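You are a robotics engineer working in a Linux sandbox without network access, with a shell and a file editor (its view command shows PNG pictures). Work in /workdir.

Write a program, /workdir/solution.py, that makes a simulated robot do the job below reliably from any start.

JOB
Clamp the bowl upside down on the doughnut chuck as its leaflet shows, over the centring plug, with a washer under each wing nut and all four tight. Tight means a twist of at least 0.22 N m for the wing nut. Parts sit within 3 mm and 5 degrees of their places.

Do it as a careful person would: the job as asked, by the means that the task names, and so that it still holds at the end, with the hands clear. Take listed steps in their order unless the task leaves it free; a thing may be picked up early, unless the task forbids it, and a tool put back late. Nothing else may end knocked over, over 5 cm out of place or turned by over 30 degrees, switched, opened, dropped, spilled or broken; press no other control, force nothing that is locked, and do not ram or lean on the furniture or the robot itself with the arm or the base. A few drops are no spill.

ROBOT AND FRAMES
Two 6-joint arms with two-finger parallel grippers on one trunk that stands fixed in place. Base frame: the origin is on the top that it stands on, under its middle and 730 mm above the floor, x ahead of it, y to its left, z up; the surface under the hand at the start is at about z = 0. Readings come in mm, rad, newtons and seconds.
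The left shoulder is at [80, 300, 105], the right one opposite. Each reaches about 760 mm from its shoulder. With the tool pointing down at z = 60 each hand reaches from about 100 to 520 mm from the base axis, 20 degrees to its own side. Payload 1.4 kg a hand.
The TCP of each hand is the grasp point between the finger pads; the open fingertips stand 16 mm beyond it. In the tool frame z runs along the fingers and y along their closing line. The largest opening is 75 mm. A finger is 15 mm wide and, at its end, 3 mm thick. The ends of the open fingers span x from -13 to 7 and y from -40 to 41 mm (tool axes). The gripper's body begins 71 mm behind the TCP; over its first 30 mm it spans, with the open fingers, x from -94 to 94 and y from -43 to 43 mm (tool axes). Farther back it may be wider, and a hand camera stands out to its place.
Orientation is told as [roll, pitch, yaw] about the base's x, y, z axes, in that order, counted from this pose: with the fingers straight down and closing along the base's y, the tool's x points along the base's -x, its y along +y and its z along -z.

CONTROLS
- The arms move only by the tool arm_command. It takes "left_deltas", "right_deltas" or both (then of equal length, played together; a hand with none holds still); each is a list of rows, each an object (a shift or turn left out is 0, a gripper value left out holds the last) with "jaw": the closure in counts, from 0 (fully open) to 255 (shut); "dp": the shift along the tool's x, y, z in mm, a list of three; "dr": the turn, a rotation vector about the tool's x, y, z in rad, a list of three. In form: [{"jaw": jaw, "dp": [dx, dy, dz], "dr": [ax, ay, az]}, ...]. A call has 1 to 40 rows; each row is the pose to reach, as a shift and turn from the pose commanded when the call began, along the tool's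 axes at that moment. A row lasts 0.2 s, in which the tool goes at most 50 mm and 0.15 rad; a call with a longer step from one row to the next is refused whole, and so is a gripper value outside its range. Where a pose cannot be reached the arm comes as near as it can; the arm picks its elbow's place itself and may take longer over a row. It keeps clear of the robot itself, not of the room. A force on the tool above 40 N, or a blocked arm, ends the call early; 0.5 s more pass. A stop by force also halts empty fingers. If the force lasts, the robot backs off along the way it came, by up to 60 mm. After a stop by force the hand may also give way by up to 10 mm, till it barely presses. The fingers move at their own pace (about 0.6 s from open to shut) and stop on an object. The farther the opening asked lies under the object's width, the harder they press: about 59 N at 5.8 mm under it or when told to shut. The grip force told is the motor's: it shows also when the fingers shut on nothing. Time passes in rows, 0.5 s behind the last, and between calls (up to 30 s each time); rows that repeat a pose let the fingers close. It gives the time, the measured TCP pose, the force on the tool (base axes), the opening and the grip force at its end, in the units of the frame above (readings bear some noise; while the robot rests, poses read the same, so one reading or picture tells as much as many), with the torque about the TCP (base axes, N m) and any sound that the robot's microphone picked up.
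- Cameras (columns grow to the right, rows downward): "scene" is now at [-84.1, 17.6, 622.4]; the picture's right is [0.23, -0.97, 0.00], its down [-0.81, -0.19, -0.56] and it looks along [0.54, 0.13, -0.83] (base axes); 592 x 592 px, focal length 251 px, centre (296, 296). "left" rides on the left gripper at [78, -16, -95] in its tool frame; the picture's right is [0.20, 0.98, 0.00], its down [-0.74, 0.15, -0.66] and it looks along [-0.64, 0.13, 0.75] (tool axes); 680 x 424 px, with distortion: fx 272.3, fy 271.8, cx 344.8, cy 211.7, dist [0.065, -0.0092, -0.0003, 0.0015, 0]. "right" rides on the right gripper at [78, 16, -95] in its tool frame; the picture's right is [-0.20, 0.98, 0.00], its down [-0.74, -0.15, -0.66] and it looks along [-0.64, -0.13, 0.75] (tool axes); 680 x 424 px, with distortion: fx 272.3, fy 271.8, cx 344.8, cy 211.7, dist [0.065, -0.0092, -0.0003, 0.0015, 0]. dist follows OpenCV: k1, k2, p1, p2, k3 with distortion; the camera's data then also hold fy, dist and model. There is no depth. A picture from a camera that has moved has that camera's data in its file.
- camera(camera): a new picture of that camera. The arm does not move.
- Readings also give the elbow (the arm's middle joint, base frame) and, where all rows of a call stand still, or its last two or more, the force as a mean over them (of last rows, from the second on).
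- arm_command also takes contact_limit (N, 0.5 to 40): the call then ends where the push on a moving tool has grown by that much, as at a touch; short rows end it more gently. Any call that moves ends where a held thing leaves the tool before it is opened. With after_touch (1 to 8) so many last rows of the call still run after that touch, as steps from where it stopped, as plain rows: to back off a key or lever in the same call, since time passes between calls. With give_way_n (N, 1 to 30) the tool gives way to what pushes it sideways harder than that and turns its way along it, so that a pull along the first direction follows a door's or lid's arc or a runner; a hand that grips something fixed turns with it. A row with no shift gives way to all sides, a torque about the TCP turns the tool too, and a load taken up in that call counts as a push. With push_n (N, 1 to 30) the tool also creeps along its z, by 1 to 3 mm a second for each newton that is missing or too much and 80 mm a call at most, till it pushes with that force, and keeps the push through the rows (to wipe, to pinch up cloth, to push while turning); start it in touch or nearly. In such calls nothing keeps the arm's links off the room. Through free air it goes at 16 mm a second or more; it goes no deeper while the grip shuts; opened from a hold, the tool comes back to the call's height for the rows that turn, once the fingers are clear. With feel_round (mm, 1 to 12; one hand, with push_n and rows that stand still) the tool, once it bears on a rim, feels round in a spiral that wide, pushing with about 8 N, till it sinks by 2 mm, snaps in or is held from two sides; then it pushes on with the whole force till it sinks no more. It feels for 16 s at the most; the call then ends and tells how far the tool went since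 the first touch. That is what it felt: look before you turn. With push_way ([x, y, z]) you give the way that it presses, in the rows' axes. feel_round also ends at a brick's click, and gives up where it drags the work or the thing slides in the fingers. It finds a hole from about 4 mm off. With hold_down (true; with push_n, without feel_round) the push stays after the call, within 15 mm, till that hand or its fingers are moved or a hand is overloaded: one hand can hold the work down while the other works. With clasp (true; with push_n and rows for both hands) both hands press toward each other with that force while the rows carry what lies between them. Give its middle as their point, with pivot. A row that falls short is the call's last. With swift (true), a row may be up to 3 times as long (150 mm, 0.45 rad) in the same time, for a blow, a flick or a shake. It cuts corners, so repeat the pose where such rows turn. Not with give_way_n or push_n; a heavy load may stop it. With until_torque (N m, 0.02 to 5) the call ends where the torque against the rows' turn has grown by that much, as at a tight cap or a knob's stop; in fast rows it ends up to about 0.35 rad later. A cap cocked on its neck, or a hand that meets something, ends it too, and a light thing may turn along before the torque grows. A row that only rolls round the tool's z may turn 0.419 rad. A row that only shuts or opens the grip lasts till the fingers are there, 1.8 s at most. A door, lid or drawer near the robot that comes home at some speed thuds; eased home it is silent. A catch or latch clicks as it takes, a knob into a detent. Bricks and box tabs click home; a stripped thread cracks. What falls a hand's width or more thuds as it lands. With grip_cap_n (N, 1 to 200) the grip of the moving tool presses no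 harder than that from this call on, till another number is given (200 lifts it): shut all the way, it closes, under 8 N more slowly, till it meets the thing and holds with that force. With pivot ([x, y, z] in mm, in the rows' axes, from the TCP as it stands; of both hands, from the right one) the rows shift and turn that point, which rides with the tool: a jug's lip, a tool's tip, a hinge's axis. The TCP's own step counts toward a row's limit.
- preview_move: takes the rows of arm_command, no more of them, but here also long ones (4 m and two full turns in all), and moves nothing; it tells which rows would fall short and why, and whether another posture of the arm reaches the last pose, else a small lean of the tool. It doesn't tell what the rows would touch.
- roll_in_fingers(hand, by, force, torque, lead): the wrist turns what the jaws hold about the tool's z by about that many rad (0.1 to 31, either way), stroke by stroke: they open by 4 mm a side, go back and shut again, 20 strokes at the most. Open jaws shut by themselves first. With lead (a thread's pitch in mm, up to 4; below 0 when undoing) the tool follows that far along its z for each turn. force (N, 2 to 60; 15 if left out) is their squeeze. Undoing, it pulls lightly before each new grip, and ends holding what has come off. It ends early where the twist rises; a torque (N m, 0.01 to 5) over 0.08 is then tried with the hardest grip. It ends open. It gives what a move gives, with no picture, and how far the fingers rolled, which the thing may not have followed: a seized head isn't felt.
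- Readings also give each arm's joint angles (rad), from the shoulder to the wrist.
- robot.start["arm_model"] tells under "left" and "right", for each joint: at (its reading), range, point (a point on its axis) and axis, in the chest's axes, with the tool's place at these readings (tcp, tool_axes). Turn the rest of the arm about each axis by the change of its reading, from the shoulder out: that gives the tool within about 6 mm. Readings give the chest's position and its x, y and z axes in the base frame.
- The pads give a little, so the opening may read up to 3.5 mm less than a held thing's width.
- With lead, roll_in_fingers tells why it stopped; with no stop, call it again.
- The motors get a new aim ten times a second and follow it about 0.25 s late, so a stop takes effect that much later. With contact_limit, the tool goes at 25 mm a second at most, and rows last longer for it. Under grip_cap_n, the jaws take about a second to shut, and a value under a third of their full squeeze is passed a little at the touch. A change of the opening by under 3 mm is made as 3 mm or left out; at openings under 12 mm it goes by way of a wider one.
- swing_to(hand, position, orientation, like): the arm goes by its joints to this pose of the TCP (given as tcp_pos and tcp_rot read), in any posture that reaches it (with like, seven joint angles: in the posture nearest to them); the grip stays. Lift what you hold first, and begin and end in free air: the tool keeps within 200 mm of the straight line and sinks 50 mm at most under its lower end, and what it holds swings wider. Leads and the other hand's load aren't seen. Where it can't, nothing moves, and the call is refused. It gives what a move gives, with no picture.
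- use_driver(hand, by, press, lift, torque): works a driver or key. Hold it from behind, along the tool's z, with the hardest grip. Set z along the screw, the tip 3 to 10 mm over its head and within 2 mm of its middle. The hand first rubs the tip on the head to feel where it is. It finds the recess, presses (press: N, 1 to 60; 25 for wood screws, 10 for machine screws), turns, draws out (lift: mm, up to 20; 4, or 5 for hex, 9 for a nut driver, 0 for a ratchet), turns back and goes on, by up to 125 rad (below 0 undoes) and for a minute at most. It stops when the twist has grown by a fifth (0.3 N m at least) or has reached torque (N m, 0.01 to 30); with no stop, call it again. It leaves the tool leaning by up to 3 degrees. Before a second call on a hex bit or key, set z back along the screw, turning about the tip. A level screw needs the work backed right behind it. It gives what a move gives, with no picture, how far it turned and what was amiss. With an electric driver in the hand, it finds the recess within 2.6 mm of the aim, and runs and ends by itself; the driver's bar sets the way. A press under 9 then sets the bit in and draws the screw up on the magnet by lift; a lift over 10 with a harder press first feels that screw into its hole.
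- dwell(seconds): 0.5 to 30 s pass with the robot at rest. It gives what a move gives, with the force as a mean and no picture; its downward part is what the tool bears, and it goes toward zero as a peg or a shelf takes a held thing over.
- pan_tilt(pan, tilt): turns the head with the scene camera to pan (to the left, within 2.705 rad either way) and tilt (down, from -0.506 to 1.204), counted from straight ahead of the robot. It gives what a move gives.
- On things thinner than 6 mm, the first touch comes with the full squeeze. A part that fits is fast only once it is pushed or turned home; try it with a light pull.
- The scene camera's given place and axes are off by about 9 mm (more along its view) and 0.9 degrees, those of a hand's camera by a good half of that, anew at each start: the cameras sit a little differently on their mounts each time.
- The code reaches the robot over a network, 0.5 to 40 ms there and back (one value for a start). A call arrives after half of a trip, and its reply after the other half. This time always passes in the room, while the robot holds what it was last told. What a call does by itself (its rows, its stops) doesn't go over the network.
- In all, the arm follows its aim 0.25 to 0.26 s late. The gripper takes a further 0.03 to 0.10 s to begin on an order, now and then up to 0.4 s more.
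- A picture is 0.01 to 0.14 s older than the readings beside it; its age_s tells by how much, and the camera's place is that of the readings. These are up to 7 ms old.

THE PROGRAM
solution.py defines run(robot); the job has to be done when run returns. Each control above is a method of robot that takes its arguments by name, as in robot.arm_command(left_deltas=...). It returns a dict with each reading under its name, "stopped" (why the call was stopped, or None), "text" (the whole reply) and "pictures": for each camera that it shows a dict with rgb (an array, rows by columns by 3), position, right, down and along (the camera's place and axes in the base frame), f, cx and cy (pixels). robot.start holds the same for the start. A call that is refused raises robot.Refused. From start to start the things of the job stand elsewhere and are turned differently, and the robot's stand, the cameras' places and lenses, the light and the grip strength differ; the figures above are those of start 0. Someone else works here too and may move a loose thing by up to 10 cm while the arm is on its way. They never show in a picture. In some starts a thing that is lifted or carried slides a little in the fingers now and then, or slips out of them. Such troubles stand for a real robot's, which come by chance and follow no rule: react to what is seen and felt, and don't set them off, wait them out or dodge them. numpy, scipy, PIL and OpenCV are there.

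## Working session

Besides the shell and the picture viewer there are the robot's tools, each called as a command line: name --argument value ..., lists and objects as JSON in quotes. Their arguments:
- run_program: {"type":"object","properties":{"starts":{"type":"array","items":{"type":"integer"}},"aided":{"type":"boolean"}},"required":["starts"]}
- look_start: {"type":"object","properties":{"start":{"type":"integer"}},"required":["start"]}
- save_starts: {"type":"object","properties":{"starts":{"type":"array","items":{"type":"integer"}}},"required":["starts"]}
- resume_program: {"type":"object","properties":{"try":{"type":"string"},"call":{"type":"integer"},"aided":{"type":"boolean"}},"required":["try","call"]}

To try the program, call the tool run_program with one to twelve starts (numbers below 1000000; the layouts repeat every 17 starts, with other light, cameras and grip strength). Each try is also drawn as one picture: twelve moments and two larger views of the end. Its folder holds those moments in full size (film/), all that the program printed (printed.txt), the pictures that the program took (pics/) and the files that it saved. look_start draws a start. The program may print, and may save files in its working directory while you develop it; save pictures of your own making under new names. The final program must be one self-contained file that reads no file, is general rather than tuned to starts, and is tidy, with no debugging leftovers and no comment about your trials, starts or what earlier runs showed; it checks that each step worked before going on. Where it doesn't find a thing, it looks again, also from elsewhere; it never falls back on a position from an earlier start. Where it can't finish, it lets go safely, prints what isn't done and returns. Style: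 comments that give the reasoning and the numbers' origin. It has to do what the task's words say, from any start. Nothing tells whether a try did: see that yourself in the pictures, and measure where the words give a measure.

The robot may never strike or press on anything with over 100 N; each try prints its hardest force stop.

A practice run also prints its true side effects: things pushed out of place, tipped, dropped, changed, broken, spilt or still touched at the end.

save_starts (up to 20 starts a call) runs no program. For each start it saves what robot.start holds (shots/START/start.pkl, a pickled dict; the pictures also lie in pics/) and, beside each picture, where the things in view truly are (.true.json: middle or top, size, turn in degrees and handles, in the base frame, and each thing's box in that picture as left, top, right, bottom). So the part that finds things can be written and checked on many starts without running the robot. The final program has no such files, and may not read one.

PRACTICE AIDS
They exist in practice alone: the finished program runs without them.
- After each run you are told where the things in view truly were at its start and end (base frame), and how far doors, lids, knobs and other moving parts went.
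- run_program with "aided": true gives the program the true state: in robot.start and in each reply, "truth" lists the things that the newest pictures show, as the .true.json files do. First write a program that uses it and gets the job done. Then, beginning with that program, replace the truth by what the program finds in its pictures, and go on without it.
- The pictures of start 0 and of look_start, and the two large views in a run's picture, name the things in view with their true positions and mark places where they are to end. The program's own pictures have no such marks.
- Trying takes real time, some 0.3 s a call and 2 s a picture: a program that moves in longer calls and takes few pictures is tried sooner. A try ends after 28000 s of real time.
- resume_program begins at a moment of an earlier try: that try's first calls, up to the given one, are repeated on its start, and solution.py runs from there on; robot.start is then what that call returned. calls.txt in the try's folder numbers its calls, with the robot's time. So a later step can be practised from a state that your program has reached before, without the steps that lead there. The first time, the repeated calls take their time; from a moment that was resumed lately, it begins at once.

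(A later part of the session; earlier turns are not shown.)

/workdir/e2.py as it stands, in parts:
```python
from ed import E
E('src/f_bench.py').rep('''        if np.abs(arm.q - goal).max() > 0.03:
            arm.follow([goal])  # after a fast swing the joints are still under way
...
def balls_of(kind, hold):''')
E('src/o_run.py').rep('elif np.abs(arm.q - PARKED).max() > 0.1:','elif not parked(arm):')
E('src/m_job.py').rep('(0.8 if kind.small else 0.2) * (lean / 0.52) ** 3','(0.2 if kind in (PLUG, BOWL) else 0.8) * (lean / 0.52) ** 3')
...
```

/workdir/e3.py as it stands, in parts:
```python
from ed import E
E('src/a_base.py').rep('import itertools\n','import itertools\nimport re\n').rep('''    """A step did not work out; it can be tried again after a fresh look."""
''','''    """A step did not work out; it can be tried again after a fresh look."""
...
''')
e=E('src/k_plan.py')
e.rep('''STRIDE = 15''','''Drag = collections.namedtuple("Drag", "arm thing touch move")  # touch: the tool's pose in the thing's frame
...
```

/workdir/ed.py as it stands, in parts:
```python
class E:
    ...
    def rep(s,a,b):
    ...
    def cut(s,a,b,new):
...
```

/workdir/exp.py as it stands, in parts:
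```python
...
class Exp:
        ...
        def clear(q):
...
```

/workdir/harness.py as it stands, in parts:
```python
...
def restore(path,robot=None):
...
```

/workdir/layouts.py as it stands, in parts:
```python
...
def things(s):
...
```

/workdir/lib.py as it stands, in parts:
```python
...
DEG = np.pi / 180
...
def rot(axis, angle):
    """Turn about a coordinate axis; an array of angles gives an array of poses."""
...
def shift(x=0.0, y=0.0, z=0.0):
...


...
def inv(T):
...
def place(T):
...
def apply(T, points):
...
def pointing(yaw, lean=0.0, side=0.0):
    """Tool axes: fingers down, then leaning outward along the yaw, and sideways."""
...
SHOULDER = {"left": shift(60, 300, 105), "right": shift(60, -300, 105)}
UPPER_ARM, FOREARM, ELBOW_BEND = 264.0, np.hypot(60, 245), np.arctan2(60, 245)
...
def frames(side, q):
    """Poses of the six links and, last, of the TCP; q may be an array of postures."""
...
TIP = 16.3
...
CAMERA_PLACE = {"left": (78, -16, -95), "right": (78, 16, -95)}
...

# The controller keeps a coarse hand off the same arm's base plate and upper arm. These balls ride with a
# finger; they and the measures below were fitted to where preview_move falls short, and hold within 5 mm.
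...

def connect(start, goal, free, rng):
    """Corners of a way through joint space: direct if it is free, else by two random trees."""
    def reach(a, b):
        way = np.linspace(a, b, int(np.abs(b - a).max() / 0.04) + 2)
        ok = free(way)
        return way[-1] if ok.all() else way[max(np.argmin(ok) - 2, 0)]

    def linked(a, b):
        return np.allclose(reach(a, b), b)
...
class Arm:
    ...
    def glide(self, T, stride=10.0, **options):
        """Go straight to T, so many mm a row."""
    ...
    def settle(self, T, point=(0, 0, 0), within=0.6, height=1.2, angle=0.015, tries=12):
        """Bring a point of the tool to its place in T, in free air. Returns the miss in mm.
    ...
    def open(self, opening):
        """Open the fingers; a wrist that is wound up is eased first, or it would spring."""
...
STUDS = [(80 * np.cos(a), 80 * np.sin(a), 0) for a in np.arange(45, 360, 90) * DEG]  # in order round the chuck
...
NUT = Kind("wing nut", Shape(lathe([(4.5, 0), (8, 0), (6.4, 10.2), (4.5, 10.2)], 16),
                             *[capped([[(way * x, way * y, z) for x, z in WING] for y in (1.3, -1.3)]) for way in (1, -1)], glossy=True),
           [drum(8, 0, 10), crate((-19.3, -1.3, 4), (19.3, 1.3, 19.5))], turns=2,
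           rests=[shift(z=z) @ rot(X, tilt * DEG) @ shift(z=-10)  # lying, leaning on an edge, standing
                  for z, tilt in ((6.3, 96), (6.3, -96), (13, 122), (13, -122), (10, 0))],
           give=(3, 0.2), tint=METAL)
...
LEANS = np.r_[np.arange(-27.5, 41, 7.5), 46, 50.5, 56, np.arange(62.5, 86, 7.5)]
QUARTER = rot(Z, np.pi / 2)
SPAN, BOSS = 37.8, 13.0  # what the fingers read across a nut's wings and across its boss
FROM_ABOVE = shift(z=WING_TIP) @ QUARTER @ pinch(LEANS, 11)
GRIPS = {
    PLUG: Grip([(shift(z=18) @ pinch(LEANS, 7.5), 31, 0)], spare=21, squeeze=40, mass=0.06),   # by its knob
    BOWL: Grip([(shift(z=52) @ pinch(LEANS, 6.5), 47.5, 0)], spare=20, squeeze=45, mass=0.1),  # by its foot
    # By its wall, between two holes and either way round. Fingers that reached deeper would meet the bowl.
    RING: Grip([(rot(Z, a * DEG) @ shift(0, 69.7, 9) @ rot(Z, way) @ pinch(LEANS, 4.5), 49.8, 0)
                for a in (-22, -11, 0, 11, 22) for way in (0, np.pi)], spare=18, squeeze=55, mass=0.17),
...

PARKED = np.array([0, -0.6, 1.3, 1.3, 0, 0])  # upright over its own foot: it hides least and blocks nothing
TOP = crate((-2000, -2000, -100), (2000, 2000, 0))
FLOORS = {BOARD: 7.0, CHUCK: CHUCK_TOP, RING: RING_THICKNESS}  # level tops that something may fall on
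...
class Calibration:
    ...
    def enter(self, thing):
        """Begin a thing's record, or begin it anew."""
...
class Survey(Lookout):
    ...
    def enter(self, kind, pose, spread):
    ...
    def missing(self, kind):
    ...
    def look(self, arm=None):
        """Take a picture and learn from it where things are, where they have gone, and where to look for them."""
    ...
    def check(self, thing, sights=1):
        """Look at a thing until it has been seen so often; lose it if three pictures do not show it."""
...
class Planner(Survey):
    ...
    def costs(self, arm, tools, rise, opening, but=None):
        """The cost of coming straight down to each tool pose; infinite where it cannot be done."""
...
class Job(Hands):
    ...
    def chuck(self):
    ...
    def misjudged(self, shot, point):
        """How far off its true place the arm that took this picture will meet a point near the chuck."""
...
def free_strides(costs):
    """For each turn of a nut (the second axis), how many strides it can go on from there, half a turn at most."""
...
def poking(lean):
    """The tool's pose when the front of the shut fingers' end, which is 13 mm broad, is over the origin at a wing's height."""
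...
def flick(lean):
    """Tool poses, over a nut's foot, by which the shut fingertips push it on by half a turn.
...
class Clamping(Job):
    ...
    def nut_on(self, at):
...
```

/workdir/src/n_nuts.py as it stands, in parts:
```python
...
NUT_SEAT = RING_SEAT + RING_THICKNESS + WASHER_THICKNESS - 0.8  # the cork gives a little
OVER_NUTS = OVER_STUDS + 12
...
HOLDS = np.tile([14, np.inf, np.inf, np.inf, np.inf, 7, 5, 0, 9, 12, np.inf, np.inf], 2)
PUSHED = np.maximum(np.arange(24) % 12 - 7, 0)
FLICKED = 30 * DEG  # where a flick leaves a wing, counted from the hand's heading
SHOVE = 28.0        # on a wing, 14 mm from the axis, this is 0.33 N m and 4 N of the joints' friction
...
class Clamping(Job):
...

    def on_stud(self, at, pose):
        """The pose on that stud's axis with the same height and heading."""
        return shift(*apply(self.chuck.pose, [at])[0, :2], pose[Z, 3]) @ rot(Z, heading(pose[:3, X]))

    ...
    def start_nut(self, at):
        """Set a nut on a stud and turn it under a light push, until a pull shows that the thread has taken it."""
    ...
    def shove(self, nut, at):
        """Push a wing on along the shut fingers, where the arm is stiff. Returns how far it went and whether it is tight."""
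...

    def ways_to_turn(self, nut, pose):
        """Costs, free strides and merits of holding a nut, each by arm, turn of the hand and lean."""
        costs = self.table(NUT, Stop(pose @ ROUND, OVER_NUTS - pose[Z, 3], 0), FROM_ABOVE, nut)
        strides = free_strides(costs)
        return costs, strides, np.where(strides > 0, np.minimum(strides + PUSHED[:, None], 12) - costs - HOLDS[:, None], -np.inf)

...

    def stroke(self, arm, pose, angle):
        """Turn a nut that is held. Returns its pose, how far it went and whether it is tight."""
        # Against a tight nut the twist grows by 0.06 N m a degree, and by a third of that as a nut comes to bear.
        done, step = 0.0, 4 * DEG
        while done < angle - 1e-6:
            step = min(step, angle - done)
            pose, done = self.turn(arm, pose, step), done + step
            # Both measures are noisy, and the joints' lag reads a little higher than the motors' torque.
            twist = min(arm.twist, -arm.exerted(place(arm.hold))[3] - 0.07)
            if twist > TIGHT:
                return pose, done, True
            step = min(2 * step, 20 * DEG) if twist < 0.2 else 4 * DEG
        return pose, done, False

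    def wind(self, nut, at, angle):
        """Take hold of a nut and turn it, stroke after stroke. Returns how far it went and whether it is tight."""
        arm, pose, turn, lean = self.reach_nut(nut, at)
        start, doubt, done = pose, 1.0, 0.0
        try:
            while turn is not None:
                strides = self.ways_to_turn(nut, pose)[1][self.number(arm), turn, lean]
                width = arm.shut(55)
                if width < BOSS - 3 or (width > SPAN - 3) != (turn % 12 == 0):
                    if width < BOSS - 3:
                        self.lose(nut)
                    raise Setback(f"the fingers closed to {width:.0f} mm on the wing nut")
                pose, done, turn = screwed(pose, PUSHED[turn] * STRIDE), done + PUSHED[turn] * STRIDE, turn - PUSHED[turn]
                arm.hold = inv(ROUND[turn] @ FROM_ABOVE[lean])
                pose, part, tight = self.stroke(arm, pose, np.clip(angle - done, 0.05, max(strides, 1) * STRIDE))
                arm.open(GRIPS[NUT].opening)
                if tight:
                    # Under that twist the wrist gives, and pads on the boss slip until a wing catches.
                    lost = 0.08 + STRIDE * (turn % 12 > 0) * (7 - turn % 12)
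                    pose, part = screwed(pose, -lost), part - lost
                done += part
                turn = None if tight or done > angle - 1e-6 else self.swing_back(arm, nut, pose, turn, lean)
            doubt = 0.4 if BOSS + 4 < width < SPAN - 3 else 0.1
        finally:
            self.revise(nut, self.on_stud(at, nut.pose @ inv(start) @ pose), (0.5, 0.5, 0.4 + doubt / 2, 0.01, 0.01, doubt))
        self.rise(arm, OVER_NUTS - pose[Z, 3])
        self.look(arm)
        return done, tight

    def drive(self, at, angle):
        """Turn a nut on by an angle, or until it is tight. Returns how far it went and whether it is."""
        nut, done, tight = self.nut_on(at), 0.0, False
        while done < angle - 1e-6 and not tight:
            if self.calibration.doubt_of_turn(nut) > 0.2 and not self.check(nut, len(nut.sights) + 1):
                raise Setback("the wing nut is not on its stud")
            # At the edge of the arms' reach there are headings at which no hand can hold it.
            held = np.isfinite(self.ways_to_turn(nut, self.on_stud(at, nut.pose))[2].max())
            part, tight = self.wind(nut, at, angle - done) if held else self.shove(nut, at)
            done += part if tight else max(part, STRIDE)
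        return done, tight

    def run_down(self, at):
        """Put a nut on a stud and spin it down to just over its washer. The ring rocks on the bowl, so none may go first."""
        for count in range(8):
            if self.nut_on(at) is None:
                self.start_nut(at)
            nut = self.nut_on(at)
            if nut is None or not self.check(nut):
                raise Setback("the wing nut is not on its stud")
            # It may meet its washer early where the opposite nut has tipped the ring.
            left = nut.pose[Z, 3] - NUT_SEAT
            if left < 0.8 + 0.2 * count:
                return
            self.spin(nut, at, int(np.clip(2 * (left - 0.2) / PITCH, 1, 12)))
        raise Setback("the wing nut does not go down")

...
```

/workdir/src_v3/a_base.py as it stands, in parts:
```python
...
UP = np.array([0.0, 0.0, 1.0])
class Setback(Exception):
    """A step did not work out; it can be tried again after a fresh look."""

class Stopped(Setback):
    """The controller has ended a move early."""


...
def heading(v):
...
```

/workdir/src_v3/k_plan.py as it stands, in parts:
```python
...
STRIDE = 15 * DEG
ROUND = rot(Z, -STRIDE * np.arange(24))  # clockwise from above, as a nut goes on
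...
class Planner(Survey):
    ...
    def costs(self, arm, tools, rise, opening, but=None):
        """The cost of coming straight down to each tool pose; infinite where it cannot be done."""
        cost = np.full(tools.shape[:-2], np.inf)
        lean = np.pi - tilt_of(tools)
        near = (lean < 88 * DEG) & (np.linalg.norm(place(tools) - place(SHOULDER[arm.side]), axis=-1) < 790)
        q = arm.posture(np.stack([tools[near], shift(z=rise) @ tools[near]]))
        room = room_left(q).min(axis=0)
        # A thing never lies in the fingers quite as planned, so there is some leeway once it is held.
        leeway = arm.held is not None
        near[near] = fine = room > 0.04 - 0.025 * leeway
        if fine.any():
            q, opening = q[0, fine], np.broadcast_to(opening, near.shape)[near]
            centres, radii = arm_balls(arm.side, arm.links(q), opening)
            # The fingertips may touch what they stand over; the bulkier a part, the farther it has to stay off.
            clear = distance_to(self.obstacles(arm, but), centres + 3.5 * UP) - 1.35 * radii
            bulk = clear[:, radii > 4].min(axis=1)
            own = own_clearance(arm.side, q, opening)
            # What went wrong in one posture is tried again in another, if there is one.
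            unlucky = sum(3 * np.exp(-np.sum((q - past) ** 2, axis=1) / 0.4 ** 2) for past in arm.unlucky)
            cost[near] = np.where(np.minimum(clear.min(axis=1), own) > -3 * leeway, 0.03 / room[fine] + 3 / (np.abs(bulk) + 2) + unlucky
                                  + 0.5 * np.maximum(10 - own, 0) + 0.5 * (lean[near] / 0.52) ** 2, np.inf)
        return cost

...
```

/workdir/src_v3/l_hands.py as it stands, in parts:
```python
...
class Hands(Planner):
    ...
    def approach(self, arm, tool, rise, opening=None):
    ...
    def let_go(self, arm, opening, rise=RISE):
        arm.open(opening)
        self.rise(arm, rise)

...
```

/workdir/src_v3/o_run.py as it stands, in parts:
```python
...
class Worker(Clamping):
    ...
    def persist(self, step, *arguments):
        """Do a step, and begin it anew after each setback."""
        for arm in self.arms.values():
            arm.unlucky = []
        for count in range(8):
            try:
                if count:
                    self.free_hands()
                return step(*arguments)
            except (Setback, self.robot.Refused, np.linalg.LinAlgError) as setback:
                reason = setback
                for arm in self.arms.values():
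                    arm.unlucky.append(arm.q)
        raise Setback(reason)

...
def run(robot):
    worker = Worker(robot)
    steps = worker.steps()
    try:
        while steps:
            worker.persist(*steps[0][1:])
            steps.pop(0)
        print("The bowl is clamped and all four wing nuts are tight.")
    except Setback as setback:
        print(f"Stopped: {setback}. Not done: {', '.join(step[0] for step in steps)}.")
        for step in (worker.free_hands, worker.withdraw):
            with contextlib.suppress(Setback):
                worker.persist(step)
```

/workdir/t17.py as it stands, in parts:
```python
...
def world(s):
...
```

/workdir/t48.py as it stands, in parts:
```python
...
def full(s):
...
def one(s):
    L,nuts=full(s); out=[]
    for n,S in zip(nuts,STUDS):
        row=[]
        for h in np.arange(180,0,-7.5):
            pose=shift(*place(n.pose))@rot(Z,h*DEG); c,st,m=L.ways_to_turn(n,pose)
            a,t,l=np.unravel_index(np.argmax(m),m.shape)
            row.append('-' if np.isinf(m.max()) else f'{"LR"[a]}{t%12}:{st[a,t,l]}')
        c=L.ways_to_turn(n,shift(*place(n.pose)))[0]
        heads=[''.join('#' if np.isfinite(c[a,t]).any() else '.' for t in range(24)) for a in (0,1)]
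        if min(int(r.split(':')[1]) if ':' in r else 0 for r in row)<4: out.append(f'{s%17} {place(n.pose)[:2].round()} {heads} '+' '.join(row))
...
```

```bash
cd /workdir && python3 - <<'E'
from ed import E
e=E('src/c_space.py')
e.cut("# The controller keeps a coarse hand","def connect(",'''PARKED = np.array([0, -0.6, 1.3, 1.3, 0, 0])  # upright over its own foot, an idle arm hides least and blocks nothing
# The controller keeps a coarse hand off both arms' base plates and upper arms. These balls ride with a
# finger; they and the measures below were fitted to where preview_move falls short, and hold within 5 mm.
GUARDS = np.array([(1, 1, 4, 8), (-29, -8, -34, 26), (1, 9, -36, 11), (-6, 14, -66, 16), (-65, -9, -70, 39)], float)


def own_clearance(side, q, opening):
    F = frames(side, q)
    balls = np.vstack([GUARDS, GUARDS * [1, -1, 1, 1], (-46, 0, -131, 32), (81, 1.1 * CAMERA_PLACE[side][Y], -113, 17)])
    apart = np.multiply.outer(opening, np.repeat([0.5, -0.5, 0], [len(GUARDS), len(GUARDS), 2]))
    centres = apply(F[..., 6, :, :], balls[:, :3]) + apart[..., None] * F[..., 6, None, :3, Y]
    # With the wrist over the first joint's axis, the controller could swing that joint either way.
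    room = (inv(F[..., 0, :, :]) @ F[..., 4, :, :])[..., X, 3] - 35
    for name, shoulder in SHOULDER.items():
        link = F[..., 1, :, :] if name == side else frames(name, PARKED)[1]
        plate, upper = centres - place(shoulder) - (2, 0, -63), apply(inv(link), centres)
        plate[..., Y] -= np.clip(plate[..., Y], -71, 71)
        upper[..., Z] -= np.clip(upper[..., Z], 0, UPPER_ARM)
        nearest = np.minimum(np.linalg.norm(plate, axis=-1) - 42, np.linalg.norm(upper, axis=-1) - 48)
        room = np.minimum(room, (nearest - balls[:, 3]).min(axis=-1))
    return room


''')
E('src/f_bench.py').rep("PARKED = np.array([0, -0.6, 1.3, 1.3, 0, 0])  # upright over its own foot: it hides least and blocks nothing\n","")
E
python3 build.py; cat > t50.py <<'E'
from t48 import *
import lib
def show(L,n,tag):
    out=[f'{tag} {place(n.pose)}']
    H=np.arange(-180,180,5); foot=shift(*place(n.pose))@rot(Z,H*DEG); leans=LEANS
    fl=np.array([flick(l) if l>10 else flick(11.)+0 for l in LEANS])
    for arm in L.arms.values():
        for name,T,op in (('hold53',FROM_ABOVE[:,None],53),('hold32',FROM_ABOVE[:,None],32),('flick',fl[:,[3,10,-2,-1]],0),('shove',np.array([shift([-24,10],14)@poking(max(l,11)) for l in leans]),0)):
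            f=foot@inv(QUARTER) if 'hold' in name else foot
            c=L.costs(arm,f[:,None,None]@T,17,op,n).max(-1)
            out.append(f'{arm.side} {name} '+' '.join(f'{h}:{leans[np.isfinite(r)].min():.0f}-{leans[np.isfinite(r)].max():.0f}' for h,r in zip(H,c) if np.isfinite(r).any()))
    print('\n'.join(out))
if __name__=='__main__':
  for park in (PARKED.copy(),[0,-0.95,1.3,1.3,0,0],[-1.57,0,0.9,1.3,0,0],[-2.4,0,0.9,1.3,0,0]):
    lib.PARKED[:]=park; print(park)
    L,nuts=full(22); show(L,min(nuts,key=lambda n:np.linalg.norm(place(n.pose)[:2]-(148,-329))),'22')
    L=restore('runs/061_start39/st/mark622.pkl'); l,r=L.arms.values(); l.other,r.other=r,l; show(L,L.nut_on(STUDS[0]),'39')
E
export OMP_NUM_THREADS=1 OPENBLAS_NUM_THREADS=1; python3 t50.py | cut -c1-200 | grep -v "flick $\|shove $"
```

```text
[ 0.  -0.6  1.3  1.3  0.   0. ]
22 [ 148.44 -328.59   93.88]
left hold53 
left hold32 -140:78-85 -135:70-78 -130:62-78 -125:62-78 -120:56-78 -115:56-70 -110:50-70 -105:50-62 -100:50-50
left flick -130:78-78 -125:70-85 -120:70-78 -115:62-78 -110:62-70 -105:56-56
left shove -140:78-78 -135:78-78 -130:70-85 -125:62-85 -120:62-85 -115:56-85 -110:56-85 -105:56-85 -100:50-85 -95:50-62 -90:56-56
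right hold53 -60:18-18 -55:10-25 -50:10-25 -45:2-25 -40:2-32 -35:2-32 10:25-25 15:2-25 20:10-18 25:18-18
right hold32 -60:10-18 -55:10-25 -50:10-25 -45:2-25 -40:2-32 -35:2-32 10:25-32 15:2-25 20:10-25 25:10-25 30:10-18 35:10-18
39 [ 148.17 -329.91   93.04]
left hold53 
left hold32 -140:78-78 -135:70-78 -130:62-70 -125:62-70 -120:56-70 -115:56-70 -110:50-70 -105:50-56
left flick -130:78-78 -125:70-78 -120:70-70 -115:62-62
left shove -140:78-78 -135:78-78 -130:70-78 -125:62-85 -120:62-85 -115:56-85 -110:56-85 -105:56-85 -100:50-85 -95:50-62 -90:50-56
right hold53 -60:18-18 -55:10-25 -50:10-25 -45:2-25 -40:2-32 -35:2-32 10:25-25 15:2-25 20:2-18 25:18-18
right hold32 -60:10-18 -55:10-25 -50:10-25 -45:2-25 -40:2-32 -35:2-32 10:25-25 15:2-25 20:2-25 25:10-25 30:10-18 35:10-18
[0, -0.95, 1.3, 1.3, 0, 0]
22 [ 148.44 -328.59   93.88]
left hold53 -105:50-50
left hold32 -140:78-85 -135:70-78 -130:62-78 -125:62-78 -120:56-78 -115:56-78 -110:50-78 -105:50-70 -100:50-56 -95:50-50
left flick -130:78-78 -125:70-85 -120:70-85 -115:62-78 -110:62-78 -105:56-62 -100:56-62 -95:56-56
left shove -140:78-78 -135:78-78 -130:70-85 -125:62-85 -120:62-85 -115:56-85 -110:56-85 -105:56-85 -100:50-85 -95:50-62 -90:50-56 -85:50-56 -80:50-56 -75:50-50
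right hold53 -60:18-18 -55:10-25 -50:10-25 -45:2-25 -40:2-32 -35:2-32 10:25-25 15:2-25 20:10-18 25:18-18
right hold32 -60:10-18 -55:10-25 -50:10-25 -45:2-25 -40:2-32 -35:2-32 10:25-32 15:2-25 20:10-25 25:10-25 30:10-18 35:10-18
39 [ 148.17 -329.91   93.04]
left hold53 
left hold32 -140:78-78 -135:70-78 -130:62-70 -125:62-70 -120:56-70 -115:56-70 -110:50-70 -105:50-62 -100:50-56 -95:50-50
left flick -130:78-78 -125:70-78 -120:70-70 -115:62-70 -110:62-62
left shove -140:78-78 -135:78-78 -130:70-78 -125:62-85 -120:62-85 -115:56-85 -110:56-85 -105:56-85 -100:50-85 -95:50-62 -90:50-56 -85:50-56 -80:50-56 -75:50-50
right hold53 -60:18-18 -55:10-25 -50:10-25 -45:2-25 -40:2-32 -35:2-32 10:25-25 15:2-25 20:2-18 25:18-18
right hold32 -60:10-18 -55:10-25 -50:10-25 -45:2-25 -40:2-32 -35:2-32 10:25-25 15:2-25 20:2-25 25:10-25 30:10-18 35:10-18
[-1.57, 0, 0.9, 1.3, 0, 0]
22 [ 148.44 -328.59   93.88]
left hold53 -140:78-85 -135:70-85 -130:62-85
left hold32 -140:78-85 -135:70-85 -130:62-85 -125:62-85 -120:62-85 -115:62-85 -110:70-85 -105:70-78
left flick -130:78-78 -125:70-85 -120:70-85 -115:78-85 -110:78-85
left shove -140:78-78 -135:78-78 -130:70-85 -125:62-85 -120:62-85 -115:56-85 -110:62-85 -105:62-85 -100:70-85 -95:70-85
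right hold53 -60:18-18 -55:10-25 -50:10-25 -45:2-25 -40:2-32 -35:2-32 10:25-25 15:2-25 20:10-18 25:18-18
right hold32 -60:10-18 -55:10-25 -50:10-25 -45:2-25 -40:2-32 -35:2-32 10:25-32 15:2-25 20:10-25 25:10-25 30:10-18 35:10-18
39 [ 148.17 -329.91   93.04]
left hold53 -140:78-78 -135:70-78 -130:62-85
left hold32 -140:78-78 -135:70-78 -130:62-85 -125:62-85 -120:62-85 -115:70-85 -110:70-85
left flick -130:78-78 -125:70-78 -120:78-85 -115:78-85 -110:78-85
left shove -140:78-78 -135:78-78 -130:70-78 -125:62-85 -120:62-85 -115:62-85 -110:62-85 -105:70-85 -100:70-85 -95:78-85
right hold53 -60:18-18 -55:10-25 -50:10-25 -45:2-25 -40:2-32 -35:2-32 10:25-25 15:2-25 20:2-18 25:18-18
right hold32 -60:10-18 -55:10-25 -50:10-25 -45:2-25 -40:2-32 -35:2-32 10:25-25 15:2-25 20:2-25 25:10-25 30:10-18 35:10-18
[-2.4, 0, 0.9, 1.3, 0, 0]
22 [ 148.44 -328.59   93.88]
left hold53 -140:78-85 -135:70-85 -130:62-85 -125:62-85 -120:70-85 -115:78-85
left hold32 -140:78-85 -135:70-85 -130:62-85 -125:62-85 -120:56-85 -115:56-85 -110:56-85 -105:56-85 -100:62-85 -95:70-85 -90:78-78
left flick -130:78-78 -125:70-85 -120:70-85 -115:62-85 -110:62-85 -105:70-85 -100:78-85
left shove -140:78-78 -135:78-78 -130:70-85 -125:62-85 -120:62-85 -115:56-85 -110:56-85 -105:56-85 -100:50-85 -95:56-85 -90:56-85 -85:62-85 -80:78-78
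right hold53 -60:18-18 -55:10-25 -50:10-25 -45:2-25 -40:2-32 -35:2-32 10:25-25 15:2-25 20:10-18 25:18-18
right hold32 -60:10-18 -55:10-25 -50:10-25 -45:2-25 -40:2-32 -35:2-32 10:25-32 15:2-25 20:10-25 25:10-25 30:10-18 35:10-18
39 [ 148.17 -329.91   93.04]
left hold53 -140:78-78 -135:70-78 -130:62-85 -125:62-85 -120:62-85 -115:70-85 -110:85-85
left hold32 -140:78-78 -135:70-78 -130:62-85 -125:62-85 -120:56-85 -115:56-85 -110:56-85 -105:62-85 -100:70-85 -95:70-85 -90:78-78
left flick -130:78-78 -125:70-78 -120:70-85 -115:62-85 -110:62-85 -105:70-85 -100:85-85
left shove -140:78-78 -135:78-78 -130:70-78 -125:62-85 -120:62-85 -115:56-85 -110:56-85 -105:56-85 -100:50-85 -95:56-85 -90:56-85 -85:70-85
right hold53 -60:18-18 -55:10-25 -50:10-25 -45:2-25 -40:2-32 -35:2-32 10:25-25 15:2-25 20:2-18 25:18-18
right hold32 -60:10-18 -55:10-25 -50:10-25 -45:2-25 -40:2-32 -35:2-32 10:25-25 15:2-25 20:2-25 25:10-25 30:10-18 35:10-18
```

```bash
cd /workdir && python3 - <<'E'
from ed import E
E('src/k_plan.py').rep("np.where(np.minimum(clear.min(axis=1), own) > -3 * leeway, 0.03","np.where((clear.min(axis=1) > -3 * leeway) & (own > -3), 0.03")
E('src/a_base.py').rep('''class Stopped(Setback):''','''class Defeat(Exception):
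    """A step has failed too often to be tried again."""


class Stopped(Setback):''')
e=E('src/n_nuts.py')
e.rep('''FLICKED =''','''# The opening that takes in the wings at each turn. Less than the widest is used only where there is no room for that.
WINGS_ACROSS = SPAN * np.abs(np.cos(STRIDE * np.arange(24))) + 14
OPENINGS = (GRIPS[NUT].opening, 34)
FLICKED =''')
e.cut("    def ways_to_turn(self","    def stroke(",'''    def ways_to_turn(self, nut, pose, opening):
        """Costs, free strides and merits of holding a nut, each by arm, turn of the hand and lean."""
        costs = np.array([self.costs(arm, pose @ ROUND[:, None] @ FROM_ABOVE, OVER_NUTS - pose[Z, 3], opening, nut)
                          for arm in self.arms.values()])
        strides = free_strides(costs)
        costs[:, WINGS_ACROSS > opening] = np.inf
        return costs, strides, np.where(strides > 0, np.minimum(strides + PUSHED[:, None], 12) - costs - HOLDS[:, None], -np.inf)

    def reach_nut(self, nut, at, opening):
        """Bring open fingers round a nut from above. Returns the arm, the nut's pose as it meets it, and the way to hold it."""
        for _ in range(3):
            pose = self.on_stud(at, nut.pose)
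            merits = self.ways_to_turn(nut, pose, opening)[2]
            if np.isinf(merits.max()):
                raise Setback("the wing nut does not lie as expected")
            number, turn, lean = np.unravel_index(np.argmax(merits), merits.shape)
            arm = list(self.arms.values())[number]
            self.approach(arm, pose @ ROUND[turn] @ FROM_ABOVE[lean], OVER_NUTS - pose[Z, 3], opening)
            shot = self.look(arm)
            if abs(heading((inv(pose) @ nut.pose)[:3, X])) < 0.12:
                break
        pose = shift(*self.misjudged(shot, place(pose)) + (nut.pose - pose)[Z, 3] * UP) @ pose
        arm.hold = inv(ROUND[turn] @ FROM_ABOVE[lean])
        arm.glide(pose @ inv(arm.hold), stride=6)
        arm.settle(pose @ inv(arm.hold), (0, 0, TIP), within=1.5, height=1.5, angle=0.03, tries=3)
        return arm, pose, turn, lean

    def swing_back(self, arm, nut, pose, turn, lean):
        """Turn the open fingers back for the next stroke, unless coming anew from above gains much. Returns the hand's new turn."""
        costs, _, merits = self.ways_to_turn(nut, pose, arm.opening)
        turns = (turn - np.arange(16)) % 24
        free = np.cumprod(np.isfinite(costs[self.number(arm), turns[1:], lean]))
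        options = np.where(np.r_[1, free], merits[self.number(arm), turns, lean], -np.inf)
        back = np.argmax(options)
        if options[back] <= merits.max() - 4:
            return None
        self.turn(arm, pose, -back * STRIDE)
        return turns[back]

''')
e.rep("def wind(self, nut, at, angle):","def wind(self, nut, at, angle, opening):").rep("self.reach_nut(nut, at)","self.reach_nut(nut, at, opening)")
e.rep("self.ways_to_turn(nut, pose)[1][","self.ways_to_turn(nut, pose, opening)[1][").rep('''                arm.open(GRIPS[NUT].opening)
                if tight:''','''                arm.open(opening)
                if tight:''')
e.rep('''            held = np.isfinite(self.ways_to_turn(nut, self.on_stud(at, nut.pose))[2].max())
            part, tight = self.wind(nut, at, angle - done) if held else self.shove(nut, at)
''','''            openings = [o for o in OPENINGS if self.ways_to_turn(nut, self.on_stud(at, nut.pose), o)[2].max() > -np.inf]
            part, tight = self.wind(nut, at, angle - done, openings[0]) if openings else self.shove(nut, at)
''')
e.rep('''    def on_stud(self''','''    def look_on_stud(self, at):
        """A nut that has gone missing may be on its stud all the same, at any height and heading."""
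        nut = self.enter(NUT, self.chuck.pose @ shift(at[X], at[Y], NUT_SEAT + 4), (3, 3, 3.5, 0.01, 0.01, 0.9))
        if self.check(nut, 2) and len(nut.sights) < 2:
            self.things.remove(nut)

    def on_stud(self''')
e.rep('''        for count in range(8):
            if self.nut_on(at) is None:
                self.start_nut(at)
''','''        if self.nut_on(at) is None and self.missing(NUT) > 0:
            self.look_on_stud(at)
        for count in range(8):
            if self.nut_on(at) is None:
                self.start_nut(at)
''')
E('src/o_run.py').rep("        raise Setback(reason)","        raise Defeat(reason)").rep('''    except Setback as setback:
        print(f"Stopped: {setback}.''','''    except Exception as reason:  # whatever it is, the hands must still be freed
        print(f"Stopped: {reason}.''').rep("contextlib.suppress(Setback):\n                worker.persist(step)","contextlib.suppress(Exception):\n                worker.persist(step)")
E('t48.py').rep("c,st,m=L.ways_to_turn(n,pose)","c,st,m=L.ways_to_turn(n,pose,53); c,st,m=(c,st,m) if np.isfinite(m.max()) else L.ways_to_turn(n,pose,34)").rep("shift(*place(n.pose)))[0]","shift(*place(n.pose)),34)[0]").rep("<4: out","<1: out")
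E
python3 build.py; export OMP_NUM_THREADS=1 OPENBLAS_NUM_THREADS=1; python3 t48.py 17 22 32 21 30; grep -n "mean(" src/*.py | cut -c1-200;  grep -n "Drag\|BACKS\|def way_to_drag\|def plan_drag\|def drag" src_v2/*.py; sed -n '/def way_to_drag/,$p' src_v2/k_plan.py; sed -n '/def drag/,/def pick/p' src_v2/l_hands.py; cat exp_drag.py
```

```text
0 [692.  -2.] ['........................', '....#...................'] - - - R0:1 R0:2 R0:2 R0:1 R0:1 - R9:1 R9:2 R9:2 R8:2 R7:1 R7:2 R7:2 R7:1 R7:1 R6:1 R6:1 R5:1 R5:1 - -
0 [691. 111.] ['........#...............', '........................'] L8:1 L7:2 L7:1 L7:1 L7:1 L6:1 L6:1 L5:1 L5:1 - - - - - - L0:2 L0:1 L0:1 L0:1 - - L9:2 L9:1 L8:2
5 [ 148. -329.] ['........................', '.....#..#...............'] - - - - - - - - - - L8:1 L8:1 L7:1 L7:1 L7:1 L7:1 L6:1 L5:1 L5:1 L5:1 - - - -
15 [691. 111.] ['........#...............', '........................'] L8:2 L7:2 L7:2 L7:2 L7:1 L7:1 L6:1 L6:1 L5:1 L5:1 - - - - - L0:2 L0:2 L0:2 L0:1 L0:1 - L9:2 L9:2 L8:2
15 [691.  -2.] ['........................', '....#...................'] - - - R0:1 R0:2 R0:1 R0:1 R0:1 - R9:1 R9:2 R8:1 R8:2 R7:1 R7:2 R7:1 R7:1 R7:1 R6:1 R6:1 R5:1 R5:1 - -


src/b_shapes.py:18:    bottom, top = [0.999 * end.mean(0) + 0.001 * end for end in sections[[0, -1]]]
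src/g_sight.py:80:        return np.array(maps) - cv2.blur(np.mean(maps, axis=0), (15, 15))
src/g_sight.py:140:            slide = moves.mean(0)
src/g_sight.py:174:        dark = np.sort(uniform_filter(dark, 5, mode="wrap").reshape(4, 90), axis=0)[-2:].mean(axis=0)
src_v2/d_arm.py:85:    def drag(self, q):
src_v2/k_plan.py:9:Drag = collections.namedtuple("Drag", "arm thing start end move")  # the tool's poses in the thing's frame; its shift
src_v2/k_plan.py:17:BACKS = {PLUG: [(0, 23), (38, 7.7)], BOWL: [(0, 56), (14, 56)], RING: [(68, 12)], WASHER: [(0, 2)], NUT: [(0, 7)]}
src_v2/k_plan.py:132:    def way_to_drag(self, thing, move, count):
src_v2/k_plan.py:144:        lead, height = self.rng.choice(BACKS[thing.kind], count).T
src_v2/k_plan.py:155:            options.append((costs[best], Drag(arm, thing, *inv(thing.pose) @ [starts[k[best]], ends[best]], move)))
src_v2/k_plan.py:158:    def plan_drag(self, things, onward):
src_v2/l_hands.py:50:    def drag(self, leg):
src_v2/l_hands.py:152:            if isinstance(leg, Drag):
    def way_to_drag(self, thing, move, count):
        """The best of so many random ways to set the shut fingertips on a thing's back and draw it along, or None.

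        Rolled about the fingers, the hand has its camera at the side and can lean farther than for a grasp.
        """
        def touching(turns, spots):
            corners = apply(turns, FINGERTIPS)
            return shift(*(spots - corners[np.arange(len(turns)), corners[..., Z].argmin(axis=1)]).T) @ turns

        yaw, lean, roll, aside = self.rng.uniform((-180, -30, -105, -50), (180, 86, 105, 50), (count, 4)).T * DEG
        turns = pointing(yaw, lean) @ rot(Z, roll)
        # Off its middle, a thing only follows straight if it is drawn by its leading side.
        lead, height = self.rng.choice(BACKS[thing.kind], count).T
        spots = apply(thing.pose, [(0, 0, 6 * (thing.kind is NUT))]) + place(rot(Z, heading(move) + aside) @ shift(lead, 0, height))
        starts, options = touching(turns, spots), [(np.inf, None)]
        for arm in self.arms.values():
            first = self.costs(arm, starts, 20, 0, thing)
            k = np.repeat(np.argsort(first)[:20], 50)
            # In a narrow place the hand has to swing round the fingertips on the way.
            swings = self.rng.normal(0, (0, 0, 0, 0.08, 0.08, 0.16), (len(k), 6))
            ends, middles = (touching(nudge(share * swings) @ turns[k], spots[k] + share * move) for share in (1, 0.5))
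            costs = first[k] + sum(self.costs(arm, tools, 20, 0, thing) for tools in (middles, ends)) + 3 * np.linalg.norm(swings, axis=1)
            best = np.argmin(costs)
            options.append((costs[best], Drag(arm, thing, *inv(thing.pose) @ [starts[k[best]], ends[best]], move)))
        return min(options, key=lambda option: option[0])[1]

    def plan_drag(self, things, onward):
        """No hand can take these things where they lie: find a way to draw one along the bench to where one can."""
        kind, options = things[0].kind, []
        foot = 12 if kind is NUT else kind.solids[0][1][X]
        for thing, length, way in itertools.product(things, range(24, 125, 12), ROUND[:, :3, X]):
            path = thing.middle * [1, 1, 0] + np.linspace(0, length, 8)[:, None] * way + 5 * UP
            room = distance_to(self.obstacles(but=thing, top=False), path) - foot
            if room.min() > min(room[0], 3) - 2 and self.beyond_bench(path[-1]) < 25:
                takes = self.table(kind, Stop(shift(*length * way) @ thing.pose @ alike(kind), RISE, 0), but=thing)
                options.append(((takes + onward[:, None]).min() + length / 100, thing, length * way))
        options = sorted((option for option in options if option[0] < np.inf), key=lambda option: option[0])
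        for count, (_, thing, move) in itertools.product((5000, 80000), options[:6]):
            drag = self.way_to_drag(thing, move, count)
            if drag:
                return drag
        raise Setback(f"no way to bring the {kind.name} to its place")
    def drag(self, leg):
        """Draw a thing along the bench. The pads cling to it better than it clings to the top."""
        arm, kind = leg.arm, leg.thing.kind
        thing, shot = self.hover(arm, leg.thing, leg.start, 20, 0)
        (start, end), tips = self.local(shot, thing) @ [leg.start, leg.end], (0, 0, TIP)
        arm.glide(shift(z=6) @ start)
        arm.settle(shift(z=6) @ start, tips, within=1.5, height=2, angle=0.05, tries=4)
        arm.follow(arm.posture(np.array([start] * 3)), force=-PRESS * UP, point=tips)
        way = between(start, end, int(np.linalg.norm(leg.move) / 5))
        arm.follow(arm.posture(way), force=PRESS * (0.6 * unit(leg.move) - UP), point=tips)
        self.things.remove(thing)
        self.rise(arm, 20)
        self.check(self.enter(kind, shift(*leg.move) @ thing.pose, kind.spread(12, 0.8)), 2)

    def pick(self, leg):
import sys; sys.path.insert(0,'/workdir')
from harness import *
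import harness
def way_to_drag(self, thing, move, count, back):
        def touching(turns, spots):
            corners = apply(turns, FINGERTIPS)
            return shift(*(spots - corners[np.arange(len(turns)), corners[..., Z].argmin(axis=1)]).T) @ turns
        yaw, lean, roll, aside = self.rng.uniform((-180, -30, -105, -20), (180, 86, 105, 20), (count, 4)).T * DEG
        turns = pointing(yaw, lean) @ rot(Z, roll)
        spots = place(thing.pose) + place(rot(Z, 195*DEG + aside) @ shift(back[0], 0, back[1]))
        starts = touching(turns, spots); arm=self.arms['right']
        c=self.costs(arm,starts,20,0,thing)+self.costs(arm,shift(*move)@starts,20,0,thing)
        return starts[np.argmin(c)]
def run(robot):
    j=resume(robot,'052_start17',35); rb=harness.RB; arm=j.arms['right']
    plug=j.enter(PLUG,shift(772,-102,0),PLUG.spread(4,1)); j.check(plug,2)
    def truth():
        j.look(arm); return np.array(next(u for u in rb.truth if u['name']=='centring plug')['centre'],float)
    at=truth(); say(at,place(plug.pose)); tips=(0,0,TIP); move=np.array([-15.,-4,0])
    for h,r,press,lead in [(105,30,5,.45),(285,30,5,.45),(150,30,5,.45),(240,30,5,.45),(180,30,5,.45),(195,30,2.5,.45),(195,30,5,1.),(195,22,5,0),(195,45,5,.45)]:
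      try:
        move=rot(Z,h*DEG)[:3,0]*12
        start=way_to_drag(j,plug,move,20000,(r,7.7)); end=shift(*move)@start
        j.approach(arm,start,20,0); arm.glide(shift(z=6)@start); arm.settle(shift(z=6)@start,tips,within=1.5,height=2,angle=.05,tries=4)
        def show(t): say(t,(apply(arm.pose,FINGERTIPS)[apply(arm.pose,FINGERTIPS)[:,2].argmin()]-at*[1,1,0]).round(1),rb.last['right_wrist_force'],(truth()-at).round())
        say(h,r,press,lead,f'lean {180-tilt_of(start)/DEG:.0f} roll {np.arctan2(start[2,1],-start[2,0])/DEG:.0f}')
        arm.follow(arm.posture(np.array([start]*5)),force=-np.outer(np.linspace(0,press,5),UP),point=tips); show('press')
        way=between(start,end,8); F=press*(np.outer(np.minimum(np.arange(1,9)/3,1),lead*unit(move))-UP)
        arm.follow(arm.posture(way),force=F,point=tips); show('drag')
      except Setback: pass
      j.rise(arm,20); at=truth(); j.revise(plug,shift(at[0],at[1],0),PLUG.spread(1,1)); j.look(arm)
```

```bash
cd /workdir && cut -c1-140 runs/059_start17/printed.txt | head -40; sed -n 130,145p src/g_sight.py; ls runs/052_start17/st/*.jpg | head -80 | xargs -n1 basename | tr '\n' ' '
```

```text
40 [ 771. -101.   13.] [ 772.39 -101.87    0.05]
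46 105 30 5 0.45 lean 50 roll 98
48 press [-30.   -6.    4.8] [-6.5, -1.6, 3.7] [0. 0. 0.]
50 drag [-34.4  14.    6. ] [5.3, -0.3, 4.8] [0. 1. 0.]
59 285 30 5 0.45 lean 50 roll 94
61 press [-31.9  -3.    4.7] [3.1, 1.4, 3.5] [0. 0. 0.]
63 drag [-23.9 -28.3   4.4] [-5.8, -0.5, 3.1] [ 2. -5.  0.]
65 lose plug [ 771.38 -100.06   12.56]
70 150 30 5 0.45 lean 48 roll -95
72 press [-30.2  -7.6   4.7] [-2.0, 0.1, 4.9] [0. 0. 0.]
74 drag [-40.6  -2.6   5.1] [5.9, 0.2, 4.5] [0. 0. 0.]
82 240 30 5 0.45 lean 50 roll -90
84 press [-30.9  -9.    5.4] [4.7, 1.8, 5.0] [0. 0. 0.]
86 drag [-33.9 -29.6   5.3] [10.7, 3.3, 3.6] [0. 0. 0.]
93 180 30 5 0.45 lean 49 roll -87
95 press [-29.8  -7.2   5.4] [9.1, 2.5, 4.2] [0. 0. 0.]
97 drag [-44.5  -6.6   4.9] [7.0, 0.7, 4.3] [0. 0. 0.]
103 195 30 2.5 0.45 lean 49 roll -92
105 press [-31.6  -2.9   5.7] [-12.6, -4.6, 1.1] [0. 0. 0.]
107 drag [-42.   -5.8   6.3] [5.1, 2.6, 2.6] [0. 0. 0.]
113 195 30 5 1.0 lean 49 roll 88
115 press [-31.6  -6.2   5.4] [2.9, 0.4, 4.8] [0. 0. 0.]
117 drag [-48.9  -8.6   4.7] [8.3, 2.5, 4.6] [0. 0. 0.]
126 195 22 5 0 lean 53 roll -83
128 press [-24.4  -7.7   4.6] [-7.5, -1.7, 4.3] [0. 0. 0.]
130 drag [-31.9  -9.8   5.3] [6.3, 1.4, 3.5] [0. 0. 0.]
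136 195 45 5 0.45 lean 46 roll 88
138 press [-46.7  -6.6   5.1] [-6.4, -1.4, 4.9] [0. 0. 0.]
140 drag [-60.6  -9.2  -3.4] [8.5, 2.3, 3.2] [1. 0. 0.]
    def locate(self, kind, guesses, spread, blockers, rng, tries=4):
        """The best fit near one of the guesses, or None if too little of the thing can be in sight."""
        root, options = np.linalg.cholesky(spread), []
        for guess in guesses:
            corners = apply(guess, kind.shape.corners[::len(kind.shape.corners) // 30 + 1])
            corners = corners[self.shows(corners, border=-40)]
            if not len(corners):
                continue
            # Sliding the outline covers 16 pixels either way. What else is open takes random poses.
            moves = self.motion(corners, place(guess))
            slide = moves.mean(0)
            sizes = np.linalg.svd((moves @ root).reshape(-1, 6), compute_uv=False) / np.sqrt(len(corners))
            count = int(min(300, np.maximum(sizes / [5, 5, 0.8, 0.8, 0.8, 0.8][:len(sizes)], 1).prod()))
            across = slide @ spread @ slide.T + np.eye(2)
            reach = np.minimum(3.5 * np.sqrt(np.diag(across)), 16).astype(int)
            for step in np.vstack([np.zeros(6), rng.normal(0, 1.2, (count - 1, 6)) @ root.T]):
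0008.jpg 0010.jpg 0012.jpg 0014.jpg 0016.jpg 0018.jpg 0020.jpg 0023.jpg 0025.jpg 0027.jpg 0029.jpg 0031.jpg 0033.jpg 0035.jpg 0038.jpg 0040.jpg 0042.jpg 0044.jpg 0047.jpg 0049.jpg 0052.jpg 0055.jpg 0057.jpg 0059.jpg 0061.jpg 0063.jpg 0066.jpg 0068.jpg 0071.jpg 0074.jpg 0077.jpg 0079.jpg 0081.jpg 0083.jpg 0085.jpg 0087.jpg 0089.jpg 0091.jpg 0093.jpg 0103.jpg 0105.jpg 0107.jpg 0109.jpg 0111.jpg 0113.jpg 0115.jpg 0117.jpg 0119.jpg 0127.jpg 0129.jpg 0131.jpg 0133.jpg 0135.jpg 0137.jpg 0147.jpg 0149.jpg 0151.jpg 0153.jpg 0155.jpg 0162.jpg 0164.jpg 0166.jpg 0168.jpg 0170.jpg 0172.jpg 0174.jpg 0176.jpg 0178.jpg 0187.jpg 0189.jpg 0191.jpg 0193.jpg 0195.jpg 0197.jpg 0205.jpg 0207.jpg 0209.jpg 0211.jpg 0213.jpg 0215.jpg 
```

```bash
cd /workdir && cat > t52.py <<'E'
from t17 import *
def touching(turns, spots):
    corners = apply(turns, FINGERTIPS)
    return shift(*(spots - corners[np.arange(len(turns)), corners[..., Z].argmin(axis=1)]).T) @ turns
L=world(17); L.things=[t for t in L.things if t.kind is CHUCK]; arm=L.arms['right']; n=60000; rng=L.rng
for z in (0,8,20,40,56):
    yaw, lean, roll, r = rng.uniform((-45, 40, -118, 660), (45, 86, 118, 800), (n, 4)).T
    T=touching(pointing(yaw*DEG,lean*DEG)@rot(Z,roll*DEG),np.c_[60+r,np.full(n,-300),np.full(n,z)]); c=L.costs(arm,T,20,0); ok=np.isfinite(c)
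    row=[]
    for lo in range(-120,120,30):
        m=np.flatnonzero(ok&(roll>lo)&(roll<lo+30)); k=m[np.argmax(r[m])]; row.append(f'{r[k]:.0f}(l{lean[k]:.0f} r{roll[k]:.0f} y{yaw[k]:.0f})')
    print(z,*row)
E
python3 t52.py
```

```text
0 714(l50 r-97 y16) 728(l57 r-65 y15) 706(l52 r-58 y10) 664(l46 r-30 y22) 690(l52 r28 y-2) 729(l59 r53 y-12) 732(l57 r77 y-9) 720(l49 r100 y-13)
8 736(l55 r-97 y18) 742(l58 r-89 y13) 724(l58 r-60 y20) 679(l50 r-27 y2) 687(l52 r18 y-10) 748(l67 r54 y-20) 749(l65 r64 y-20) 731(l58 r92 y4)
20 755(l64 r-90 y18) 760(l67 r-75 y15) 729(l60 r-58 y5) 691(l56 r-27 y23) 712(l60 r28 y7) 760(l73 r55 y-25) 764(l72 r62 y-17) 751(l63 r91 y-21)
40 771(l73 r-92 y12) 776(l78 r-84 y10) 755(l71 r-59 y7) 712(l61 r-10 y8) 735(l69 r26 y5) 780(l84 r59 y-11) 781(l81 r70 y-16) 776(l75 r94 y-6)
56 782(l80 r-94 y11) 787(l86 r-81 y13) 772(l79 r-59 y19) 739(l68 r-29 y13) 750(l76 r27 y9) 777(l84 r57 y-11) 785(l86 r89 y-7) 779(l78 r91 y-14)
```

```bash
cd /workdir && grep -n "drag" runs/052_start17/log.txt | cut -c1-170 | head -70
```

```text
77:87 plan drag right plug [ 729.23 -115.69   21.74] lean 48 [ 614.42 -145.93   22.64] lean 40 [-115.91  -31.06    0.  ]
92:109 dragged []
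99:113 plan drag right plug [ 733.3  -127.47   21.96] lean 48 [ 619.12 -158.01   22.91] lean 40 [-115.91  -31.06    0.  ]
113:131 dragged []
120:135 plan drag right plug [ 727.73 -120.2    20.72] lean 49 [ 612.42 -139.86   22.34] lean 39 [-115.91  -31.06    0.  ]
131:151 dragged []
136:153 plan drag right plug [ 735.73 -131.59   21.58] lean 52 [ 620.98 -159.52   22.65] lean 43 [-115.91  -31.06    0.  ]
147:166 dragged []
154:170 plan drag right plug [ 736.64 -121.14   21.78] lean 47 [ 621.92 -151.38   22.27] lean 41 [-115.91  -31.06    0.  ]
170:191 dragged []
177:195 plan drag right plug [ 725.97 -106.34   21.28] lean 51 [ 612.08 -138.44   22.95] lean 42 [-115.91  -31.06    0.  ]
188:209 dragged []
197:215 plan drag right plug [ 729.38 -118.12   20.46] lean 53 [ 616.95 -147.66   23.03] lean 40 [-115.91  -31.06    0.  ]
210:230 dragged []
218:236 plan drag right plug [ 733.89 -125.26   21.31] lean 50 [ 620.55 -156.25   22.49] lean 41 [-115.91  -31.06    0.  ]
231:253 dragged []
238:257 plan drag right plug [ 728.71 -115.28   20.69] lean 51 [ 614.06 -146.33   21.52] lean 46 [-115.91  -31.06    0.  ]
251:272 dragged []
258:276 plan drag right plug [ 725.65 -102.78   20.44] lean 50 [ 617.89 -141.46   21.44] lean 45 [-115.91  -31.06    0.  ]
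269:292 dragged []
274:294 plan drag right plug [ 732.5  -114.     21.71] lean 49 [ 617.7  -144.59   22.29] lean 45 [-115.91  -31.06    0.  ]
285:307 dragged []
292:311 plan drag right plug [ 728.44 -106.12   21.37] lean 54 [ 613.73 -133.56   22.88] lean 43 [-115.91  -31.06    0.  ]
303:327 dragged []
308:329 plan drag right plug [ 729.85 -121.81   21.4 ] lean 47 [ 616.24 -151.97   22.95] lean 38 [-115.91  -31.06    0.  ]
311:334 plan drag right plug [ 737.21 -127.08   20.62] lean 52 [ 634.82 -154.7    22.22] lean 45 [-104.32  -27.95    0.  ]
324:350 dragged []
333:356 plan drag right plug [ 730.22 -112.33   21.58] lean 54 [ 616.7  -142.98   23.09] lean 44 [-115.91  -31.06    0.  ]
344:372 dragged []
349:374 plan drag right plug [730.78 -94.67  20.03] lean 55 [ 628.42 -122.73   21.28] lean 46 [-104.32  -27.95    0.  ]
360:387 dragged []
367:391 plan drag right plug [ 729.24 -108.68   21.69] lean 48 [ 614.44 -139.35   22.29] lean 44 [-115.91  -31.06    0.  ]
380:409 dragged []
385:411 plan drag right plug [ 733.19 -125.14   20.55] lean 51 [ 618.58 -155.73   21.59] lean 45 [-115.91  -31.06    0.  ]
396:427 dragged []
407:435 plan drag right plug [727.87 -94.97  20.55] lean 50 [ 612.92 -125.64   21.41] lean 44 [-115.91  -31.06    0.  ]
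418:448 dragged []
427:454 plan drag right plug [ 729.58 -112.34   20.01] lean 53 [ 615.2  -143.6    21.43] lean 45 [-115.91  -31.06    0.  ]
440:470 dragged []
452:480 plan drag right plug [ 727.2  -110.89   19.71] lean 54 [ 613.22 -141.64   21.33] lean 46 [-115.91  -31.06    0.  ]
463:494 dragged []
468:496 plan drag right plug [ 740.05 -136.34   20.08] lean 53 [ 621.61 -155.9    20.6 ] lean 50 [-115.91  -31.06    0.  ]
479:509 dragged []
486:513 plan drag right plug [ 762.44 -134.58   19.63] lean 58 [ 648.41 -164.64   21.54] lean 49 [-115.91  -31.06    0.  ]
501:525 plan drag right plug [ 731.87 -119.09   21.15] lean 53 [ 618.84 -147.28   23.57] lean 40 [-115.91  -31.06    0.  ]
512:541 dragged []
519:545 plan drag right plug [ 741.35 -133.01   20.51] lean 51 [ 625.12 -152.73   20.94] lean 48 [-115.91  -31.06    0.  ]
530:558 dragged []
537:562 plan drag right plug [ 735.95 -127.52   20.98] lean 50 [ 644.53 -152.3    21.87] lean 45 [-92.73 -24.85   0.  ]
548:578 dragged []
555:582 plan drag right plug [725.77 -94.49  19.93] lean 55 [ 623.34 -121.12   21.52] lean 45 [-104.32  -27.95    0.  ]
567:598 dragged []
574:602 plan drag right plug [ 728.21 -100.41   19.84] lean 57 [ 637.63 -124.85   21.52] lean 49 [-92.73 -24.85   0.  ]
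585:614 dragged []
596:622 plan drag right plug [728.76 -98.58  20.05] lean 61 [ 614.47 -127.84   22.02] lean 52 [-115.91  -31.06    0.  ]
608:638 dragged []
615:642 plan drag right plug [ 725.03 -104.98   21.04] lean 49 [ 610.42 -136.43   21.78] lean 44 [-115.91  -31.06    0.  ]
626:655 dragged []
634:662 plan drag right plug [725.95 -90.75  21.7 ] lean 54 [ 612.32 -121.73   23.06] lean 46 [-115.91  -31.06    0.  ]
645:675 dragged []
650:677 plan drag right plug [ 738.77 -129.73   19.97] lean 56 [ 624.91 -159.17   22.11] lean 45 [-115.91  -31.06    0.  ]
661:689 dragged []
668:693 plan drag right plug [ 730.27 -112.22   22.36] lean 46 [ 615.41 -142.75   22.77] lean 42 [-115.91  -31.06    0.  ]
675:706 dragged [array([-105.54,  -31.76,    0.26])]
702:756 plan drag left bowl [746.93 151.53  68.14] lean 54 [730.08 182.78  69.1 ] lean 49 [-18.    31.18   0.  ]
709:770 dragged [array([-0.32,  1.8 ,  0.42])]
710:770 plan drag left bowl [744.31 150.27  68.2 ] lean 55 [727.43 181.66  69.2 ] lean 49 [-18.    31.18   0.  ]
717:784 dragged [array([-0.06,  0.43, -0.3 ])]
718:784 plan drag left bowl [757.04 134.14  68.36] lean 56 [740.26 166.23  69.75] lean 50 [-18.    31.18   0.  ]
723:793 plan drag left bowl [753.77 156.65  67.76] lean 61 [736.56 186.97  68.62] lean 58 [-18.    31.18   0.  ]
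```

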